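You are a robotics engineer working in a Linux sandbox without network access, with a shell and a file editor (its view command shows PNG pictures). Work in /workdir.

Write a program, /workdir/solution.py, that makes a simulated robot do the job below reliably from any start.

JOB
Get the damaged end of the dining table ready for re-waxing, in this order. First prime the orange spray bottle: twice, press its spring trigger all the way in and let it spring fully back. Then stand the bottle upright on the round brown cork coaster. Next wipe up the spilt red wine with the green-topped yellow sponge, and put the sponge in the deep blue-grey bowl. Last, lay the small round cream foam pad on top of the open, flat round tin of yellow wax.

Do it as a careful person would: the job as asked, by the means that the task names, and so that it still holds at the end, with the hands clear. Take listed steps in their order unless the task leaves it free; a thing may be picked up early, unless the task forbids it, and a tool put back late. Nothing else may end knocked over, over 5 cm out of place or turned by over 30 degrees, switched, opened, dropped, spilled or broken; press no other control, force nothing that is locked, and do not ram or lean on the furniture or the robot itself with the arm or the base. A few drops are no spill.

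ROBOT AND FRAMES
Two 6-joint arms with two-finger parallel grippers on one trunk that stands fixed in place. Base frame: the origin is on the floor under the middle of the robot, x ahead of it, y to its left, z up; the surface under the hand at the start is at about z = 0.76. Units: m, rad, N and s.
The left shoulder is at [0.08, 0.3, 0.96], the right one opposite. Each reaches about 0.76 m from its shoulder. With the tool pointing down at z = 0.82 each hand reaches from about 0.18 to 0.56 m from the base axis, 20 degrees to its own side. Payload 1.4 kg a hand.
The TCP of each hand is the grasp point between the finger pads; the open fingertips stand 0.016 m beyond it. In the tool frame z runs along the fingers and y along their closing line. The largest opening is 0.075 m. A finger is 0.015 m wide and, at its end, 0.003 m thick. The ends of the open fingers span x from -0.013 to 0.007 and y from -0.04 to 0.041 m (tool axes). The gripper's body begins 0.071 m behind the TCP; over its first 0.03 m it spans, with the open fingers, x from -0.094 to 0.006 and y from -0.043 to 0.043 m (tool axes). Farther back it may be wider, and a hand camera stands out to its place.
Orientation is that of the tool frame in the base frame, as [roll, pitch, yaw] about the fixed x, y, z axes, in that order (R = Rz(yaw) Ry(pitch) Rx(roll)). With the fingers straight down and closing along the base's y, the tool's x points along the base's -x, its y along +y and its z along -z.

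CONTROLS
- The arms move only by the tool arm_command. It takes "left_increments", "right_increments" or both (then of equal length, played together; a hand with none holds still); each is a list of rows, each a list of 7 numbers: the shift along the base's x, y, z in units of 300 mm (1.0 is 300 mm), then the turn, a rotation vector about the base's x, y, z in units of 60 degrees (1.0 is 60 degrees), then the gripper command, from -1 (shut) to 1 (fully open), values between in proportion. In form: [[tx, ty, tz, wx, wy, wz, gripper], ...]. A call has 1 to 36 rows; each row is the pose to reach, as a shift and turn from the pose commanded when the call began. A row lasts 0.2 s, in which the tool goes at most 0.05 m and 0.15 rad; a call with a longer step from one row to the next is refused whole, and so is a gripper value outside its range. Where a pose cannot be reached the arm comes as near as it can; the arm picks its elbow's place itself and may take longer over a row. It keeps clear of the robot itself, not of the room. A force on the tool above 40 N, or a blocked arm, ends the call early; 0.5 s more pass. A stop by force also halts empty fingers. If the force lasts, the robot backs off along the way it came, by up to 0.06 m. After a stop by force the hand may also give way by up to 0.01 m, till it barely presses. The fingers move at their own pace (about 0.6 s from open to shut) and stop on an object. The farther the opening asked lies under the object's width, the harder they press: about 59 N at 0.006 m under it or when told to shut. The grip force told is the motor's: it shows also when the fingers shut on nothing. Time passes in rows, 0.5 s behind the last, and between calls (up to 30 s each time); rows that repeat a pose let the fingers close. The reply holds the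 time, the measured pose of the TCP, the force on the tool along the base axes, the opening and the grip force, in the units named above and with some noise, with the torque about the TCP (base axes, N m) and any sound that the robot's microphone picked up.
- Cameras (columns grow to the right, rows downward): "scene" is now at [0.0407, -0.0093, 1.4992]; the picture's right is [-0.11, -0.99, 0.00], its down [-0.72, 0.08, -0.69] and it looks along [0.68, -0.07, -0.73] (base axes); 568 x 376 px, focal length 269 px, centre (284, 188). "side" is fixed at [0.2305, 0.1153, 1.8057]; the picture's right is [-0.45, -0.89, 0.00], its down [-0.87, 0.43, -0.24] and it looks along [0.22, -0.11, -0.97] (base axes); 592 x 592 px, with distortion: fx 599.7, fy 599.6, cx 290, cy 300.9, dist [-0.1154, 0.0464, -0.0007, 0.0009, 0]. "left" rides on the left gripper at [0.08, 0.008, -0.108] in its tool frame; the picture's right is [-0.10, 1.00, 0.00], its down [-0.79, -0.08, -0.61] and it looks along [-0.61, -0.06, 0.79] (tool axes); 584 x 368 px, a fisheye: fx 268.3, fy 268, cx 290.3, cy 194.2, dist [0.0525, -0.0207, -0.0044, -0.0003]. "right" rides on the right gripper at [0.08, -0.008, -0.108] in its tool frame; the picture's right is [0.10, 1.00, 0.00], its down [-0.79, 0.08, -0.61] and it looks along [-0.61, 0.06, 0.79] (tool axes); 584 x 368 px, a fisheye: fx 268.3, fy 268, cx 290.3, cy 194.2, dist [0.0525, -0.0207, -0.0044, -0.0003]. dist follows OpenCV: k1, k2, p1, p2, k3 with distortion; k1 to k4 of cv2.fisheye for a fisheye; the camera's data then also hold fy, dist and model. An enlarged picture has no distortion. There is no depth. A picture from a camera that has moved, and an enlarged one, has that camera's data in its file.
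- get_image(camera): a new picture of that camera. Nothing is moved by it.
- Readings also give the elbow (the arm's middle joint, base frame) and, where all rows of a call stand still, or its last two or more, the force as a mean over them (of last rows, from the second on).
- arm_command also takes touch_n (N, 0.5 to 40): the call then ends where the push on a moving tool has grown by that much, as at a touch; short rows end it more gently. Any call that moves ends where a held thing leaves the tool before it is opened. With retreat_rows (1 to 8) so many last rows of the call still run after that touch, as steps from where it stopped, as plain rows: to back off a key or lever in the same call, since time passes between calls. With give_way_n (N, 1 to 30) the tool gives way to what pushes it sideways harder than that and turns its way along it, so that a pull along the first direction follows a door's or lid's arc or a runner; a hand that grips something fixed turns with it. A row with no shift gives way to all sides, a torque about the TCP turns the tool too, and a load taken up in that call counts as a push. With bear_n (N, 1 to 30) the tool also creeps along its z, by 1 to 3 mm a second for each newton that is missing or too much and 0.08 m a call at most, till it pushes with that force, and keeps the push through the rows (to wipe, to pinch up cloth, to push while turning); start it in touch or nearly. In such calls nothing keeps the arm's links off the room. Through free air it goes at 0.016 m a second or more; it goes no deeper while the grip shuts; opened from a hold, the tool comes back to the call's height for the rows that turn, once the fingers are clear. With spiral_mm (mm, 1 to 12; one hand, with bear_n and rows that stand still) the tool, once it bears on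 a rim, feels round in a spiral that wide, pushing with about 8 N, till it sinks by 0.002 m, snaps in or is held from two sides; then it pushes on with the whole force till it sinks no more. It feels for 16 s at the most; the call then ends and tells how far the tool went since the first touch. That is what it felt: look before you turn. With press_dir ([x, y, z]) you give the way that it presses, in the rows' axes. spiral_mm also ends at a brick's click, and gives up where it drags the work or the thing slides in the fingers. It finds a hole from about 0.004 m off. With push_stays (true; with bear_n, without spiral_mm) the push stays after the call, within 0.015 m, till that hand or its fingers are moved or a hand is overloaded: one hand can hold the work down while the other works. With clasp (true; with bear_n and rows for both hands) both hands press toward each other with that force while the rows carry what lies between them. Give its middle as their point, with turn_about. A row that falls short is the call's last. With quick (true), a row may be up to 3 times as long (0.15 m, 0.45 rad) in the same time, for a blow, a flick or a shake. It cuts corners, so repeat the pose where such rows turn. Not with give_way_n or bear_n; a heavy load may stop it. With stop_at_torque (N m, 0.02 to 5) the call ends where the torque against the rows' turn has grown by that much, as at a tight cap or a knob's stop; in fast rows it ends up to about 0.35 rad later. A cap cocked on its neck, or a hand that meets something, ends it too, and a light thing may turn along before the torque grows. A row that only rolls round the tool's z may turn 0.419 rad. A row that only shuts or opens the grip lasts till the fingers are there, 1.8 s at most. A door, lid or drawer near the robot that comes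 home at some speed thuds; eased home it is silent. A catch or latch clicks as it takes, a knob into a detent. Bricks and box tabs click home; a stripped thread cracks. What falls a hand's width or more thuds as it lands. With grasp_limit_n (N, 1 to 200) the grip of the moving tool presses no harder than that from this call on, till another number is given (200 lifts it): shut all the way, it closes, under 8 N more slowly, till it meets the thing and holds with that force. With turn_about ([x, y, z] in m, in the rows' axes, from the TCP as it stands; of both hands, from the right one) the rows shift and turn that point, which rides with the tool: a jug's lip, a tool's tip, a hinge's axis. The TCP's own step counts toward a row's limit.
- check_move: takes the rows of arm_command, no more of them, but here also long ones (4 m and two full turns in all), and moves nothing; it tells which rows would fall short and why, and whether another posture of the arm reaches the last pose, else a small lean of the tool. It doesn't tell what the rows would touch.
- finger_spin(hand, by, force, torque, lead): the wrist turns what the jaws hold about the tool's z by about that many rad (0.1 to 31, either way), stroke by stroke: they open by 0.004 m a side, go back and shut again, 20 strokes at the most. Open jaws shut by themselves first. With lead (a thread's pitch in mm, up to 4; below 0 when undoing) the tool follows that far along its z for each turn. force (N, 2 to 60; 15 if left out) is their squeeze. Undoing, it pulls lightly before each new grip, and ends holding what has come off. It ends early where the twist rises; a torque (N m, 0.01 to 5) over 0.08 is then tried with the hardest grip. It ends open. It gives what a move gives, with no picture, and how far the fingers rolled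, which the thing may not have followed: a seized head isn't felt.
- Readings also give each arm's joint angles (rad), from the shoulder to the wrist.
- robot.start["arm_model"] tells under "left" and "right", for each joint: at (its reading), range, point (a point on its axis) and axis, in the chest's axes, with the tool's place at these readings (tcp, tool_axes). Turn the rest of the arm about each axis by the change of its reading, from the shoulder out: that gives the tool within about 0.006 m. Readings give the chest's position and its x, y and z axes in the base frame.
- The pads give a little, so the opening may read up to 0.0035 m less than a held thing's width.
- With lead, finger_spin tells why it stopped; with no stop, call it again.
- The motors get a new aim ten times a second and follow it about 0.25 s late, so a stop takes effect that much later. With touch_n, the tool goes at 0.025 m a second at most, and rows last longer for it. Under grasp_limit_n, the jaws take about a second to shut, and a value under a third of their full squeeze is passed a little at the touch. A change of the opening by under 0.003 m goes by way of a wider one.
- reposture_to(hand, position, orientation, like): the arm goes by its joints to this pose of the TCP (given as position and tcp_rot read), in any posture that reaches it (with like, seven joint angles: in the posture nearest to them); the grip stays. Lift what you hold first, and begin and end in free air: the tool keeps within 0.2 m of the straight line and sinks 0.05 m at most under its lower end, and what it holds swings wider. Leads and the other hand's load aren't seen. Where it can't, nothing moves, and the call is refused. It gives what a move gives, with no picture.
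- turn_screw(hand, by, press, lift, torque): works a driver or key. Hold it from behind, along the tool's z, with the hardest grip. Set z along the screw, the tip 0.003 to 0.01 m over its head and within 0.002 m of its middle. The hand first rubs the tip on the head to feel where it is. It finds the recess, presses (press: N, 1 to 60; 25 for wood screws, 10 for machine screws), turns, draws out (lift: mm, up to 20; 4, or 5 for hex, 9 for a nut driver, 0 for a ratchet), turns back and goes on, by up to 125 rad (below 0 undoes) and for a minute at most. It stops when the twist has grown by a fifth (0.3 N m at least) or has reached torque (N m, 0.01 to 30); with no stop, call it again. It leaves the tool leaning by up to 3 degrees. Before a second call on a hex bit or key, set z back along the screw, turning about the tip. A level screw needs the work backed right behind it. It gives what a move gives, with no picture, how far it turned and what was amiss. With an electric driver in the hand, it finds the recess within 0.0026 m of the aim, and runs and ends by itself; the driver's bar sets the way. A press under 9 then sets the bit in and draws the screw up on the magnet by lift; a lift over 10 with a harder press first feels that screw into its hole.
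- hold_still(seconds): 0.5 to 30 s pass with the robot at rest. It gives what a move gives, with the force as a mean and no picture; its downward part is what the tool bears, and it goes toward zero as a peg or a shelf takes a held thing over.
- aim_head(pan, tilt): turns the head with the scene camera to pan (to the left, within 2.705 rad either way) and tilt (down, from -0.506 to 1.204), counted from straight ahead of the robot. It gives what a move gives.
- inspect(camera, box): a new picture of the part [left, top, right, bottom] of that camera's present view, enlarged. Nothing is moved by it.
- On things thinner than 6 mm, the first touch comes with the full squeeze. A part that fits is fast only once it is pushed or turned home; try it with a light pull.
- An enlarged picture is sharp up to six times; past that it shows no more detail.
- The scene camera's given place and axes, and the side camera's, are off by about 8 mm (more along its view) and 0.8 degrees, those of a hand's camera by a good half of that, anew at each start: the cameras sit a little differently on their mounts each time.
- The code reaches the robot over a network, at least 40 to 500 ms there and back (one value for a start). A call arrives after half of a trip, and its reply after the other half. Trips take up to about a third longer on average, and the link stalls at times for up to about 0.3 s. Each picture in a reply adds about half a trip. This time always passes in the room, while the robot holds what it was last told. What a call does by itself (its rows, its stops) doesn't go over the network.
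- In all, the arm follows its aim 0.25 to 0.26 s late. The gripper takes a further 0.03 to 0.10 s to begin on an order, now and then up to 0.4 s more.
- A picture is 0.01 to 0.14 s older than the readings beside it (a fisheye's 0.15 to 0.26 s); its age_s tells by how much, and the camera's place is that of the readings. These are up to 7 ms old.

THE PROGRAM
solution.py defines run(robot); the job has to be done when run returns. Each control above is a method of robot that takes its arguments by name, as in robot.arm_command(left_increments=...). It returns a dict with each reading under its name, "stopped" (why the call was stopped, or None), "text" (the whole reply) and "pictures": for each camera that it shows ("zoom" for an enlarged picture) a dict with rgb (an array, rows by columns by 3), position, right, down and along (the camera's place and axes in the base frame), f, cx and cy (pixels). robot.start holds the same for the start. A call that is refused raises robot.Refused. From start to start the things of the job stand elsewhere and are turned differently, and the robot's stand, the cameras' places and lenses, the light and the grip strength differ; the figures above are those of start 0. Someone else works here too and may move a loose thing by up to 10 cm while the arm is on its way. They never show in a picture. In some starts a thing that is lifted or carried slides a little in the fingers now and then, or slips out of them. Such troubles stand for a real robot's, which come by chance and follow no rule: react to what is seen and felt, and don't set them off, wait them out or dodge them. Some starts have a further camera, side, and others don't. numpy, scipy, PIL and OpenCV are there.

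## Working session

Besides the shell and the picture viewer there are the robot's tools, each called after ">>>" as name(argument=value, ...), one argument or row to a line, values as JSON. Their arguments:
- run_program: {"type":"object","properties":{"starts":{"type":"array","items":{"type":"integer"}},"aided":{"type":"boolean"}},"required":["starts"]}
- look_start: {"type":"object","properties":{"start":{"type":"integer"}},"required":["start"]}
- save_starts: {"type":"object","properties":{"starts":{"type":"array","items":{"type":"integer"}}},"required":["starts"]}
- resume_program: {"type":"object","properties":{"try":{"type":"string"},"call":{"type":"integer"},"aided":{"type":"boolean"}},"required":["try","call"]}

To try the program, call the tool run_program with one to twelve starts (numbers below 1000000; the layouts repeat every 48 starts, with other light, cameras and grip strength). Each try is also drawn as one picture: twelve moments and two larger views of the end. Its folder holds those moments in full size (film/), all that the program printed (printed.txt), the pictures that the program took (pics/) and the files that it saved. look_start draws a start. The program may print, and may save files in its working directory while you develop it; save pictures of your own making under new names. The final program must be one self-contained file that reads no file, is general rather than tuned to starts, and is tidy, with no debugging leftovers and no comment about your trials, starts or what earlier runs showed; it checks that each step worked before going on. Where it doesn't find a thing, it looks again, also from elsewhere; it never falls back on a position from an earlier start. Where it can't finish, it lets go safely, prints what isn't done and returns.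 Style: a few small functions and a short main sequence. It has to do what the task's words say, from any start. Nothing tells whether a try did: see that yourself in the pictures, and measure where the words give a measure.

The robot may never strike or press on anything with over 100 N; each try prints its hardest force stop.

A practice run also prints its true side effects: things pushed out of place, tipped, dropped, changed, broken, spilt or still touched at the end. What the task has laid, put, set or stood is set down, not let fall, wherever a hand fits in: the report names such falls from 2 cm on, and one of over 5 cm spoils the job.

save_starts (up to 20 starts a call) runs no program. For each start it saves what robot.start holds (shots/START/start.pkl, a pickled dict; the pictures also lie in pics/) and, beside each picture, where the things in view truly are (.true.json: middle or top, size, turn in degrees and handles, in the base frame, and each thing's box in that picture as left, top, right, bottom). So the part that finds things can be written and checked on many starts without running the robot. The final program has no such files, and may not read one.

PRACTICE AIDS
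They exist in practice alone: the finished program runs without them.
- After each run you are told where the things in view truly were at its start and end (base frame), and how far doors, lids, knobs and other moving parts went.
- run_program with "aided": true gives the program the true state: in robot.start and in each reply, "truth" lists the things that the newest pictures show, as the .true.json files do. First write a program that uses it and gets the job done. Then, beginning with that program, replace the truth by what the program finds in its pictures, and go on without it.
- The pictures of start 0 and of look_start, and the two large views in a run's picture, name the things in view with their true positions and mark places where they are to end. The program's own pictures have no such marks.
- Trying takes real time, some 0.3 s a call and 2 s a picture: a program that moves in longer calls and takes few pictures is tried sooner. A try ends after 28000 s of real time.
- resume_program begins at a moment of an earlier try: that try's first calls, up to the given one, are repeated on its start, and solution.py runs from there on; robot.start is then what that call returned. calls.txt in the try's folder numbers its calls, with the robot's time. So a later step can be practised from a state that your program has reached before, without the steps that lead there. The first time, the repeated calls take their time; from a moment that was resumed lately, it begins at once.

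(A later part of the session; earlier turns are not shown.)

```bash
cd /workdir && sed -n 680,980p solution.py
```

```text
    scene.middle = np.r_[np.median(likely + [scene.middle], 0)[:2], TABLE]
    views = [scene.look_toward(scene.middle, aside, tilt)
             for aside, tilt in ((0.8, 0.85), (0.45, 0.6), (0.3, 1.2), (-0.3, 1.2), (-0.45, 0.6), (-0.8, 0.85))]
    scene.mount = calibrate_head(views, scene.middle)
    for view in views:
        view.pose = view.given @ scene.mount
    scene.table, scene.clutter = measure_relief(views, 1.15 * scene.middle)
    wide = scene.look_toward(scene.middle)
    for name in SHAPES:
        search(scene, wide, name, scene.middle, 0.7)
    search_spill(scene, wide)


def examine(scene, wide, name, point):
    """Enlarge a likely place of a wide picture. Returns the thing's pose there and how sure it is that this is the thing."""
    _, height, radius = BLOBS[name]
    view = scene.hide_things(scene.close_up(wide, point, 0.16 if name == "bottle" else radius + 0.06), name)
    level, headings = scene.level(name, point), HEADINGS.get(name, 1)
    rise, slant = (0.012, 0.1) if name != "bottle" and level > TABLE else (0.002, 0.005 if wide.camera == "scene" else 0.05)
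    guesses = shift(*point[:2], level) @ turn("z", np.arange(headings) * np.pi / 12)
    place, match, share = fit(view, SHAPES[name], guesses, [0.03, 0.03, rise, slant, slant, 0.4 if headings > 1 else 0.001], 0.04)
    away = length((place - scene.places[name])[:2, 3]) if name in scene.places else np.inf
    if away > 0.012:
        match *= min(1, share / (0.35 if away < 0.15 or name == "coaster" else 0.65))
        if name in SPECKLED and speckled(view, carry(place, [0, 0, height]), radius) != SPECKLED[name]:
            match *= 0.55
    return upright(place, np.zeros(3)), match + 0.1 * (headings > 1)


def search(scene, wide, name, middle, half, least=0.52):
    """Look for the thing where it was last and at the likely places of a wide picture; tells whether it was found."""
    last = [carry(scene.places[name], [0, 0, BLOBS[name][1]])] if name in scene.places else []
    found, best = None, least
    for point in filter(scene.on_table, last + spot(scene.hide_things(wide, name), name, middle, half)):
        place, match = examine(scene, wide, name, point)
        if match > best:
            found, best = place, match
        if best > 0.72:
            break
    if found is not None:
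        scene.keep(name, found)
    return found is not None


def search_spill(scene, wide):
    """Enlarge the likely places of a wide picture and take the one most like a puddle of wine; tells whether one is."""
    screened = cKDTree(on_level(pose(wide.pose[:3, 3]), scene.clutter - wide.pose[:3, 3]))
    points = spot(scene.hide_things(wide, "spill"), "spill", scene.middle, 0.5)
    best = least = 0.3
    margin = 0.03 - 0.02 * scene.failures
    for point in [point for point in points if scene.on_table(point, margin) and screened.query(point)[0] > 0.02][:4]:
        view = scene.hide_things(scene.close_up(wide, point, 0.13), "spill")
        wine = wine_in(view, point)
        wine = wine[length(wine - point) < 0.06]
        score = puddle_score(view, wine) if len(wine) > 800 else 0
        if score > best:
            best, scene.spill = score, wine
        if best > 0.55:
            break
    return best > least


def hand_view(scene, arm, name, middle):
    """A picture from the hand, with the error of the hand's readings taken out by where it sees some other thing."""
    view = scene.view(arm.side)
    for other in sorted(set(scene.places) - {name, arm.held}, key=lambda other: length(scene.places[other][:3, 3] - middle)):
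        place, centre = scene.places[other], [0, 0, BLOBS[other][1]]
        seen, match, share = fit(view, SHAPES[other], [place], [0.05] * 6, 0.07)
        if match * share > 0.6:
            sights = [[carry(each, centre) - view.pose[:3, 3]] for each in (place, seen)]
            view.pose[:3, :3] = Rotation.align_vectors(*sights)[0].as_matrix() @ view.pose[:3, :3]
            break
    return view


def find(scene, name):
    """Where the thing is now. If it is not seen at once, look again: with the head turned, then from each hand."""
    middle = scene.places[name][:3, 3] if name in scene.places else scene.middle
    shows = lambda wide, half: search_spill(scene, wide) if name == "spill" else search(scene, wide, name, middle, half)
    found = any(shows(scene.look_toward(middle, aside), half) for aside, half in ((0, 0.35), (0.5, 0.7), (-0.5, 0.7)))
    for arm in sorted(scene.arms, key=lambda arm: not arm.held):
        if not found and arm.held:
            found = shows(hand_view(scene, arm, name, middle), 0.35)
        elif not found:
            travel(scene, arm, np.r_[np.arctan2(*(middle - arm.base)[1::-1]), OVERLOOK])
            found = shows(hand_view(scene, arm, name, middle), 0.5)
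            park(scene, arm)
    if not found:
        raise Trouble(f"the {name} was not found")
    return scene.places.get(name)


def displacement(scene, name):
    """How far from its noted place the head, looking past the arm, sees the thing; NaN unless it shows clearly."""
    trial, before = copy.copy(scene), scene.places[name][:3, 3]
    trial.places = dict(scene.places)
    shows = search(trial, scene.look_toward(before), name, before, 0.2, 0.65)
    away = length(trial.places[name][:3, 3] - before)
    return away if shows and away < 0.13 else np.nan


def track(scene, arm, name, place, point, reach=0.04):
    """The thing's pose as the hand's camera sees it, or None. The hand may be turned, as seen about one of the thing's points."""
    arm.play([arm.aim])
    view, tall = scene.view(arm.side), name == "bottle"
    about = pose(carry(place, point), view.pose[:3, :3])
    errors = reach * np.array(list(itertools.product((0, -3, 3), (0, -2.5, 2.5, -5, 5))) if tall else [(0, 0)])
    guesses = [about @ nudge([0, 0, 0, pitch, 0, roll]) @ inverse(about) @ place for pitch, roll in errors]
    spread = [0.015, 0.015, 0.012 if tall else 0.007, 0.06, 0.06, 0.06 if name in ("bottle", "sponge") else 0.001]
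    seen, match, _ = fit(view, SHAPES[name], guesses, spread, reach if tall else min(reach, 0.025))
    return seen if match > max((0.44 if tall else 0.51) - 0.04 * scene.failures, 0.3) else None


def upright(place, point):
    return pose(carry(place, point)) @ turn("z", np.arctan2(place[1, 0], place[0, 0])) @ pose(-point)


# ---------------------------------------------------------------- planning

JOINT_SWEEP = np.array([1.5, 1.5, 1.2, 1, 1, 1])
SWINGS = np.array([(yaw, -0.6, 0, 0, 0, 0) for yaw in (0, 0.2, -0.2)])
PACE = {None: 0.036, "bottle": 0.012, "sponge": 0.02, "pad": 0.02}


def obstacles(scene, arm, ignore=()):
    """A search tree of columns under all that stands on the table, with the robot's plate (and its margin), pole and other arm."""
    tops = [scene.clutter]
    for name in set(scene.places) - {*ignore, arm.held}:
        for _, points in SHAPES[name]:
            inner = points if name == "bowl" else (points[::2, None] + points[1::2]).reshape(-1, 3) / 2
            tops.append(carry(scene.places[name], np.vstack([points, inner])))
    thin = lambda points: np.unique(np.round(points / 0.006), axis=0) * 0.006
    columns = (thin(np.vstack(tops)) - np.outer(np.arange(0, 0.3, 0.012), [0, 0, 1])[:, None]).reshape(-1, 3)
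    plate = np.mgrid[-0.1:0.186:0.015, -0.442:0.444:0.015, 0.86:0.906:0.015].reshape(3, -1).T
    other = next(each for each in scene.arms if each is not arm)
    balls = np.vstack([other.balls(other.q)[0], [*other.base, 0.05], [(-0.045, 0, z, 0.04) for z in np.arange(0.9, 1.5, 0.05)]])
    return cKDTree(np.vstack([thin(columns[columns[:, 2] > TABLE]), plate, skin(balls)]))


def clearance(tree, arm, q):
    """The least distance from the arm and its load to the obstacles, and from the arm to the table, per posture."""
    balls = arm.balls(q)
    above = (balls[:, 12:, 2] - balls[:, 12:, 3]).min(1) - TABLE
    if arm.held:
        balls = np.concatenate([balls, arm.load(q)], 1)
    apart = np.minimum(tree.query(balls[..., :3], distance_upper_bound=0.12)[0], 0.12) - balls[..., 3]
    return np.minimum(apart.min(1), 1.5 * above)


def awkwardness(tree, arm, tools, weight=0):
    """A cost for each tool pose, which grows near obstacles and joint limits, and where a weight makes the arm sag far."""
    q = joints(arm.base, tools)
    room, cost = joint_room(q), np.full(len(q), np.inf)
    if (room > 0).any():
        apart = clearance(tree, arm, q[room > 0])
        sag = weight * levers(q[room > 0]) ** 2 @ (1 / STIFFNESS) if weight > 1 else 0
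        cost[room > 0] = np.where(apart > -0.02, 5 * np.maximum(1 - apart / 0.04, 0) ** 3, np.inf) + (np.maximum(sag - 0.04, 0) / 0.01) ** 3
    return (cost + np.maximum(1 - room / 0.25, 0) ** 2).reshape(np.shape(tools)[:-2])


def joint_path(corners, step=0.09):
    return np.concatenate([a + (b - a) * eased(int(length((b - a) * JOINT_SWEEP) / step) + 1) for a, b in zip(corners, corners[1:])])


def routes(arm, start, goal):
    """Ways between two postures: arches of the joints and, with a load, level ways at several heights."""
    over = lambda q: [q, *arm.posture(shift(z=np.array([0.08, 0.18, 0.3])) @ frames(arm.base, q)[3]), *within_limits(q + SWINGS)]
    ways = [joint_path([start, a, b, goal], 2.5 * PACE[arm.held]) for a in over(start) for b in over(goal)]
    A, B = frames(arm.base, [start, goal])[3]
    for z in max(A[2, 3], B[2, 3]) + np.array([0, 0.02, 0.04, 0.07, 0.11, 0.16]) if arm.held else ():
        ways.append(arm.posture(straight([A, shift(z=z - A[2, 3]) @ A, shift(z=z - B[2, 3]) @ B, B], PACE[arm.held])))
    return [np.vstack([start, way]) for way in ways if wrist_radius(way).min() >= min(0.06, wrist_radius(ways[0]).min())]


def judge(tree, arm, way):
    """A way's cost, and how far it cuts into the room that its ends leave. A load is best carried level and low."""
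    apart = clearance(tree, arm, way)
    effort, cut = 1 + 60 * np.maximum(1 - apart / 0.06, 0) ** 3, min(apart[0], apart[-1], 0.015) - apart.min()
    if arm.held:
        low = (arm.load(way) @ [0, 0, 1, -1]).min(1) - TABLE
        slant = 1 - (frames(arm.base, way)[3] @ inverse(arm.grip))[:, 2, 2]
        effort, cut = effort + 20 * low + 30 * WEIGHTS[arm.held] * slant, max(cut, min(low[0], low[-1], 0.03) - low.min() - 0.002)
    return effort[1:] @ length(np.diff(way, axis=0) * JOINT_SWEEP) + 1000 * max(cut, 0), cut


def travel(scene, arm, goal):
    """Move the hand to the joint angles by the best of the ways."""
    tree = obstacles(scene, arm, ["coaster"])
    ways = routes(arm, within_limits(arm.q), goal)
    costs, cuts = np.transpose([judge(tree, arm, way) for way in ways])
    best = costs.argmin()
    if cuts[best] > 0.02 and goal is not REST:
        raise Trouble(f"the {arm.side} hand's way is blocked")
    tools = frames(arm.base, ways[best])[3]
    arm.play(arm.bearing(tools) if arm.held else tools)


def park(scene, arm):
    """Raise the arm out of sight. After a stop its aim is known only roughly; here, in free air, the readings tell it."""
    travel(scene, arm, REST)
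    if arm.stopped:
        arm.play([arm.aim])
        arm.aim, arm.stopped = arm.tool, False


def lean(heading, tilt, side=0):
    """Tool axes that point along a heading, tilted up from straight down and leant to the side (degrees)."""
    return turn("z", np.radians(heading)) @ turn("x", np.radians(side)) @ turn("y", np.radians(180 - tilt))


def options(rows):
    """Columns of rows: (tool pose in the thing's frame, that pose once the jaws have squared the thing, cost)."""
    return tuple(map(np.array, zip(*rows)))


def pinch(heading, tilt, camera_up):
    """The fingers reach past collar and trigger from the side: one under the spray head's tail, the other a little higher."""
    axes = lean(0, tilt) @ turn("z", np.pi * camera_up)
    corner, slope = (0.0065, 90 - tilt) if camera_up else (-0.005, 130 - tilt)
    middle = shift(0.015, 0, 0.177 - 0.012 * np.tan(np.radians(slope))) @ turn("y", -0.06) @ turn("z", np.radians(heading))
    tool = middle @ shift(0.017, 0, -0.017 * np.tan(np.radians(slope))) @ axes @ shift(-corner, 0, -0.016)
    return tool, tool, max(0, slope - 35) ** 2 / 150


TIP = shift(z=-0.016)
PINCHES = options(pinch(heading, tilt, up) for heading in (90, -90)
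                  for up, tilts in ((False, (80, 85, 90, 95)), (True, (45, 52, 60, 70, 80))) for tilt in tilts)
GRIPS = {
    "bottle": options((shift(z=0.207) @ lean(heading + skew, tilt), shift(z=0.207) @ lean(heading, tilt), abs(tilt - 40) / 100 + (skew / 14) ** 2)
                      for heading in (0, 180) for tilt in range(-10, 91, 10) for skew in range(-24, 25, 12)),
    "sponge": options((tool, tool, abs(side / 13) ** 3 + (tilt / 60) ** 2)
                      for heading in (0, 180) for tilt in range(-20, 50, 10) for side in range(-24, 25, 8)
                      for tool in [shift(z=0.009 + abs(side) / 3000) @ lean(heading, tilt, side) @ TIP]),
    "pad": options((tool, tool, (tilt / 60) ** 2 + (short / 8) ** 2) for heading in range(0, 360, 6)
                   for tilt, short, height in ((10, 0, 6), (25, 0, 6), (37, 0, 6), (45, 0, 7), (49, 0, 8), (52, 5, 10), (55, 10, 12), (55, 17, 12))
                   for tool in [turn("z", np.radians(heading)) @ shift((tilt / 10 - short) / 1000, 0, height / 1000) @ lean(0, tilt) @ TIP]),
}


def stand_off(grips):
    return shift(z=-0.07 if grips is PINCHES else -0.05)


def resting(place, headings=24, slack=False):
    """Poses in which a thing may come to rest at a place, and their costs. With slack it may lie a little short and aslant."""
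    spins = turn("z", np.arange(headings) * 2 * np.pi / headings)
    rows = [(pose(place) @ spin, 0) for spin in spins]
    for y in (0.3, -0.3) if slack else ():
        outward = turn("z", np.arctan2(place[1] - y, place[0] - 0.06))
        rows += [(pose(place) @ outward @ shift(-short, 0, 0.003) @ turn("y", -0.12) @ spin, 0.5 + (short / 0.008) ** 2)
                 for short in (0, 0.007, 0.014) for spin in spins]
    return options(rows)


def grip_costs(scene, arm, name, places, grips, goals):
    """Cost of each grip (columns) on the thing at each place (rows), with that of bringing it to each of the goals."""
    tree = obstacles(scene, arm, [name, "coaster"] + ["tin"] * (name == "pad"))
    tools, squared, cost = grips
    weight = WEIGHTS[name] * (grips is not PINCHES)
    for poses, extra in goals:
        cost = cost + (awkwardness(tree, arm, poses[:, None] @ squared, weight) + extra[:, None]).min(0)
    tools, tree = places[:, None] @ tools, tree if places[0, 2, 3] > TABLE + 0.01 else obstacles(scene, arm, [name])
    return cost + awkwardness(tree, arm, tools, weight) + 0.5 * awkwardness(tree, arm, tools @ stand_off(grips))


def free_places(scene, arm, name):
    """Poses on the bare table among the things of the job."""
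    known = np.array([place[:3, 3] for place in scene.places.values()])
    points = np.vstack([np.linspace(a, b, 9) for a, b in itertools.product(known, known)])
    points = np.vstack([scene.places[name][:3, 3], points[np.unique(np.round(points[:, :2] / 0.04), axis=0, return_index=True)[1]]])
    points = np.array([(*point[:2], TABLE) for point in points if scene.on_table(point, 0.06)])
    room = np.minimum(obstacles(scene, arm, [name]).query(points)[0], cKDTree(scene.spill).query(points)[0] + 0.01)
    return np.concatenate([resting(point, 1 if name == "pad" else 12)[0] for point in points[room >= min(0.075, room.max())]])


# ---------------------------------------------------------------- handling

DETOUR = 2.5
LIFT = {"bottle": 0.038, "sponge": 0.018, "pad": 0.018}
HOVER = {"bottle": 0.034, "sponge": 0.115, "pad": 0.025}
SQUEEZE = {"bottle": 200, "sponge": 10, "pad": 5}


def reach_for(scene, name, grips, goals=(), may_move=True):
    """Bring an open hand round a thing. Where no hand could do the work from there, the thing is first set down elsewhere."""
    costs = lambda places, *work: np.array([grip_costs(scene, arm, name, places, *work) for arm in scene.arms])
    place = find(scene, name)
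    direct = costs(place[None], grips, goals)[:, 0]
    if may_move and direct.min() > DETOUR:
        places = free_places(scene, scene.arms[0], name)
        tools, squared, cost = GRIPS[name]
        moving = (costs(place[None], (tools, None, cost / 3), ()) + costs(places, (squared, None, 0), ())).min((0, 2))
        move, spin = between(place, places)
        total = moving + costs(places, grips, goals).min((0, 2)) + 2 * length(move) + 0.2 * length(spin) * (name != "pad")
        if total.min() + DETOUR < direct.min():
            goal = resting(places[total.argmin(), :3, 3]) if name == "pad" else options([(places[total.argmin()], 0)])
            arm = pick_up(scene, name, [goal], may_move=False)
            set_down(scene, arm, bring(scene, arm, goal, LIFT[name]))
            return reach_for(scene, name, grips, goals, may_move=False)
    if direct.min() == np.inf:
        raise Trouble(f"no hand reaches the {name} and where it must go")
```

```bash
cd /workdir && sed -n 980,1244p solution.py; python3 -m pyflakes solution.py 2>&1 | head
```

```text
        raise Trouble(f"no hand reaches the {name} and where it must go")
    which, k = np.unravel_index(direct.argmin(), direct.shape)
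    arm, grip = scene.arms[which], grips[0][k]
    travel(scene, arm, joints(arm.base, place @ grip @ stand_off(grips))[0])
    if scene.failures < 3 and displacement(scene, name) > 0.015:
        raise Trouble(f"the {name} has been moved")
    close_in(scene, arm, name, grip, grips is PINCHES)
    arm.grip, arm.bias = grips[1][k], pose(between(place @ grip, scene.places[name] @ grip)[0])
    return arm


def close_in(scene, arm, name, grip, square):
    """Take the open fingers round the thing, guided by the hand's camera; with square, also level with it as it is seen.

    The hand is turned from where it is read, so shifts are made along the thing's axes as the head saw them."""
    place = known = scene.places[name]
    for distance, within, reach in ((0.05, 0.006, 0.04), (0.035, 0.002, 0.012)):
        arm.settle(place @ grip @ shift(z=-distance), within)
        seen = track(scene, arm, name, place, grip[:3, 3], reach)
        if seen is None:
            raise Trouble(f"the {name} is no longer where it was seen")
        place = seen if square else upright(seen, grip[:3, 3])
    move = known[:3, :3] @ place[:3, :3].T @ between(arm.tool, place @ grip)[0]
    goal = pose(arm.tool[:3, 3] + move, (place @ grip)[:3, :3])
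    scene.places[name] = pose(between(known @ grip, goal)[0]) @ known
    if length(between(known @ grip, goal)[0]) > 0.03 + 0.01 * (scene.failures + (name == "bottle")):
        raise Trouble(f"the {name} has been moved")
    arm.settle(goal, 0.002, 0.008)


def holder(scene, name):
    return next((arm for arm in scene.arms if arm.held == name), None)


def pick_up(scene, name, goals, may_move=True):
    """Grip and lift the thing, and learn from the arm's sag how heavily it bears."""
    arm = reach_for(scene, name, GRIPS[name], goals, may_move)
    arm.jaws(0, SQUEEZE[name])
    arm.held, arm.weight, lifted = name, WEIGHTS[name], shift(z=LIFT[name]) @ arm.tool
    if not arm.holds():
        raise Trouble(f"the fingers did not close on the {name}")
    aim = arm.bearing(lifted)[0]
    arm.line(aim, 0.01)
    arm.settle(lifted, 0.008, 0.01)
    arm.weight *= np.clip(((arm.aim - arm.tool)[2, 3] - 0.014) / (aim - lifted)[2, 3], 1, 1.4)
    return arm


def bring(scene, arm, goal, hover):
    """Carry the held thing to just over the best of the goal's poses; returns the tool's pose for that one."""
    tree, tools = obstacles(scene, arm, ["coaster"] + ["tin"] * (arm.held == "pad")), goal[0] @ arm.grip
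    costs = awkwardness(tree, arm, tools, arm.weight) + 0.5 * awkwardness(tree, arm, arm.nearest(shift(z=hover) @ tools))
    costs += goal[1] + 0.3 * length(between(arm.tool, tools)[1])
    tool = tools[costs.argmin()]
    if costs.min() == np.inf:
        raise Trouble(f"the {arm.held} cannot be brought to its place with this grip")
    travel(scene, arm, arm.posture(shift(z=hover) @ tool)[0])
    return arm.bias @ tool


def step_aside(scene, arm, point):
    """Carry the held thing out of the head's line of sight to the point."""
    over = np.r_[point[:2], (arm.tool @ inverse(arm.grip))[2, 3]]
    poses = np.concatenate([resting(over + offset, 12)[0] for offset in rings((10, 130), (10, 200), (100, 200))[::3]])
    sight = cKDTree(np.linspace(point, HEAD, 80))
    hiding = np.maximum(0.06 - clearance(sight, arm, arm.posture(poses @ arm.grip)), 0)
    bring(scene, arm, (poses, 200 * hiding + 5 * length(poses[:, :3, 3] - over)), 0)


def set_down(scene, arm, tool):
    """Lower the held thing until the arm no longer bears it, let go and withdraw."""
    arm.settle(shift(z=0.012) @ tool, 0.004, 0.01, 2 if arm.held == "sponge" else 4)
    if arm.held == "bottle":
        arm.play(straight([arm.aim, arm.bearing(tool)[0], tool], 0.006))
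    else:
        arm.line(shift(z=max(0.003 + tool[2, 3] - arm.tool[2, 3], -0.013)) @ arm.aim, 0.005)
    withdraw(scene, arm)


def withdraw(scene, arm):
    """Open the hand, draw it up or back, whichever is freer, and raise the arm."""
    if arm.held:
        scene.places[arm.held], arm.held = inverse(arm.bias) @ arm.tool @ inverse(arm.grip), None
    arm.jaws(OPEN)
    exits = arm.nearest(shift(z=np.array([0.045, 0.025, 0])) @ arm.tool @ shift(z=np.array([0, -0.025, -0.05])))
    apart = clearance(obstacles(scene, arm), arm, joints(arm.base, exits))
    arm.line(exits[np.minimum(apart, 0.015).argmax()], 0.012)
    park(scene, arm)


def let_go(scene):
    """Set down whatever is still held on the nearest bare spot, and raise the arms."""
    for arm in scene.arms:
        with contextlib.suppress(Trouble):
            if arm.holds():
                places = free_places(scene, arm, arm.held)[:, None] @ resting(np.zeros(3), 24 if arm.held == "pad" else 1)[0]
                places = places.reshape(-1, 4, 4)
                set_down(scene, arm, bring(scene, arm, (places, 10 * length(between(arm.tool, places)[0])), LIFT[arm.held]))
        for _ in range(3):
            with contextlib.suppress(Trouble):
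                if length(arm.q - REST) > 0.6:
                    withdraw(scene, arm)


# ---------------------------------------------------------------- the job

def prime_bottle(scene):
    """Pinch trigger and collar together twice, then slip the fingers out the way they came."""
    if scene.presses < 2:
        arm = reach_for(scene, "bottle", PINCHES)
        while scene.presses < 2 and press(scene, arm):
            scene.presses += 1
        straddle(scene, arm, 0.001)
        arm.line(pose(-0.07 * (scene.places["bottle"] @ arm.grip)[:3, 2]) @ arm.aim, 0.008)
        park(scene, arm)
    if scene.presses < 2:
        raise Trouble("the trigger did not go all the way in")


def straddle(scene, arm, rise):
    """Centre the open fingers about trigger and collar, which a squeeze may have shifted, at rise above the grip's height."""
    for _ in range(3):
        expected, axes = arm.tool @ inverse(arm.grip), scene.places["bottle"][:3, :3]
        seen = track(scene, arm, "bottle", expected, COLLAR, 0.015)
        if seen is None:
            break
        off = carry(inverse(expected) @ seen, COLLAR) - COLLAR
        scene.places["bottle"] = pose(carry(expected, COLLAR) + axes @ (off - COLLAR), axes)
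        move = axes @ (off[0], 0, off[2] + rise)
        if length(move) < 0.0025:
            break
        arm.settle(pose(move) @ arm.tool, 0.0015, 0.005)


def press(scene, arm):
    """Squeeze and open fully; tells whether the pump clicked at the end of its stroke."""
    straddle(scene, arm, 0.006)
    arm.heard = ""
    arm.jaws(0, 26)
    pressed = "click" in arm.heard
    arm.jaws(OPEN)
    return pressed


def home(scene, name):
    """The poses in which the thing may end on its support, and their costs."""
    support, height = HOMES[name]
    place = scene.places[support] if support in scene.places else find(scene, support)
    poses, costs = resting(np.r_[place[:2, 3], TABLE + height], slack=name == "pad")
    return poses, costs + ([hindrance(scene, place) for place in poses] if name == "bottle" else 0)


def hindrance(scene, place):
    """How awkward it is to reach the pad, the tin and the spill with the bottle standing so."""
    trial = copy.copy(scene)
    trial.places, trial.clutter = {"bottle": place}, scene.clutter[:0]
    spots = [shift(z=0.021 * (name == "tin")) @ scene.places[name] for name in ("pad", "tin") if name in scene.places]
    tools, _, cost = GRIPS["pad"]
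    return sum(min(15, *((awkwardness(obstacles(trial, arm), arm, spot @ tools) + cost).min() for arm in scene.arms)) for spot in spots)


def at_home(scene, name, within):
    off = length((find(scene, name) - find(scene, HOMES[name][0]))[:2, 3])
    return off < within + 0.004 * max(scene.failures - 1, 0)


def put_home(scene, name, within):
    """Set the thing down on or in its support, unless it is there already."""
    if not holder(scene, name) and at_home(scene, name, within):
        return
    arm = holder(scene, name) or pick_up(scene, name, [home(scene, name)])
    set_down(scene, arm, hover_home(scene, arm))
    if not at_home(scene, name, within):
        raise Trouble(f"the {name} did not come to rest in the middle of the {HOMES[name][0]}")


def sight_support(scene, arm, support, top):
    """By how much the support's top is seen off the place where the hand expects it, or None if it is not seen there."""
    away, expected = displacement(scene, support), arm.bias @ scene.places[support]
    if support == "coaster":
        return np.zeros(3) if away < 0.015 else None
    seen = None if away > 0.015 else track(scene, arm, support, expected, top)
    return None if seen is None else carry(seen, top) - carry(expected, top)


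def hover_home(scene, arm):
    """Hold the thing over its support, following that if it has been moved; returns the tool's pose for setting it down."""
    support = HOMES[arm.held][0]
    for last_try in (False, False, True):
        tool = bring(scene, arm, home(scene, arm.held), HOVER[arm.held])
        off = np.zeros(3) if last_try else sight_support(scene, arm, support, np.array([0, 0, BLOBS[support][1]]))
        if off is not None:
            break
        step_aside(scene, arm, scene.places[support][:3, 3])
        find(scene, support)
    x, y, _ = off + between(tool @ inverse(arm.grip), arm.bias @ scene.places[support])[0]
    tool = shift(x, y, np.clip(off[2] / 2, -0.005, 0.004)) @ tool
    arm.settle(shift(z=HOVER[arm.held]) @ tool, 0.008)
    return tool


def scrub(scene, arm, wine, depth):
    """Press the sponge on the table and draw it to and fro over the wine, keeping off the things around."""
    middle = (wine.min(0) + wine.max(0)) / 2
    tool = bring(scene, arm, resting(middle), LIFT["sponge"])
    axes = (tool @ inverse(arm.grip))[:3, :3]
    half = np.maximum(abs((wine - middle) @ axes).max(0), 0.03) + 0.005
    zigzag = [pose(axes @ (half * (x, y * (-1) ** lane, 0))) for lane, x in enumerate(np.linspace(-1, 1, 5)) for y in (-1, 1)]
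    grid = level_grid((0, 0), 0.1, 0.005, 0).reshape(-1, 3)
    q = joints(arm.base, pose(grid) @ inverse(arm.bias) @ tool)
    room = np.minimum(clearance(obstacles(scene, arm), arm, within_limits(q)), joint_room(q))
    free = grid[room >= min(0.012, room.max())]
    way = free[cKDTree(free).query(straight([pose(), *zigzag, pose()], 0.015)[:, :3, 3])[1]]
    arm.play(straight([arm.aim, *(pose(way - (0, 0, depth)) @ tool)], 0.02))
    arm.line(shift(z=0.03 + depth) @ arm.aim)


def wine_left(scene):
    """The wine that shows at the wiped place; where much of that place is hidden, the hidden part counts too."""
    middle = scene.spill.mean(0)
    view = scene.hide_things(scene.close_up(scene.look_toward(middle), middle, 0.13), "spill")
    wine, hidden = wine_in(view, middle), sample(view.open, view.pixels(scene.spill[None]))[0] < 0.5
    return np.vstack([wine[cKDTree(scene.spill).query(wine)[0] < 0.02], scene.spill[hidden & (hidden.mean() > 0.2)]])


def wipe_spill(scene):
    """Scrub, each time a little harder, until no more than a few drops show."""
    wine = wine_left(scene) if scene.wipes else scene.spill
    while len(wine) > min(20 * scene.wipes ** 1.5, 150):
        if scene.wipes == 6:
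            raise Trouble("some wine is left")
        arm = holder(scene, "sponge") or pick_up(scene, "sponge", [resting(wine.mean(0)), home(scene, "sponge")])
        scrub(scene, arm, wine, min(0.008 + 0.003 * scene.wipes, 0.017))
        scene.wipes += 1
        step_aside(scene, arm, scene.spill.mean(0))
        wine = wine_left(scene)


STEPS = {
    "look the table over": survey,
    "prime the bottle": prime_bottle,
    "stand the bottle on the coaster": lambda scene: put_home(scene, "bottle", 0.015),
    "find the spill": lambda scene: find(scene, "spill"),
    "wipe up the wine": wipe_spill,
    "put the sponge in the bowl": lambda scene: put_home(scene, "sponge", 0.04),
    "lay the pad on the tin": lambda scene: put_home(scene, "pad", 0.02),
    "leave the bottle standing on the coaster": lambda scene: put_home(scene, "bottle", 0.022),
}


def achieve(scene, step):
    for scene.failures in range(6):
        try:
            STEPS[step](scene)
            return True
        except (Trouble, scene.robot.Refused) as trouble:
            print(f"Trying to {step}: {trouble}")
            let_go(scene)
    return False


def run(robot):
    scene = Scene(robot)
    left = list(itertools.dropwhile(lambda step: achieve(scene, step), STEPS))
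    print("Not done: " + "; ".join(left) if left else "The job is done.")
python3.13: No module named pyflakes
```

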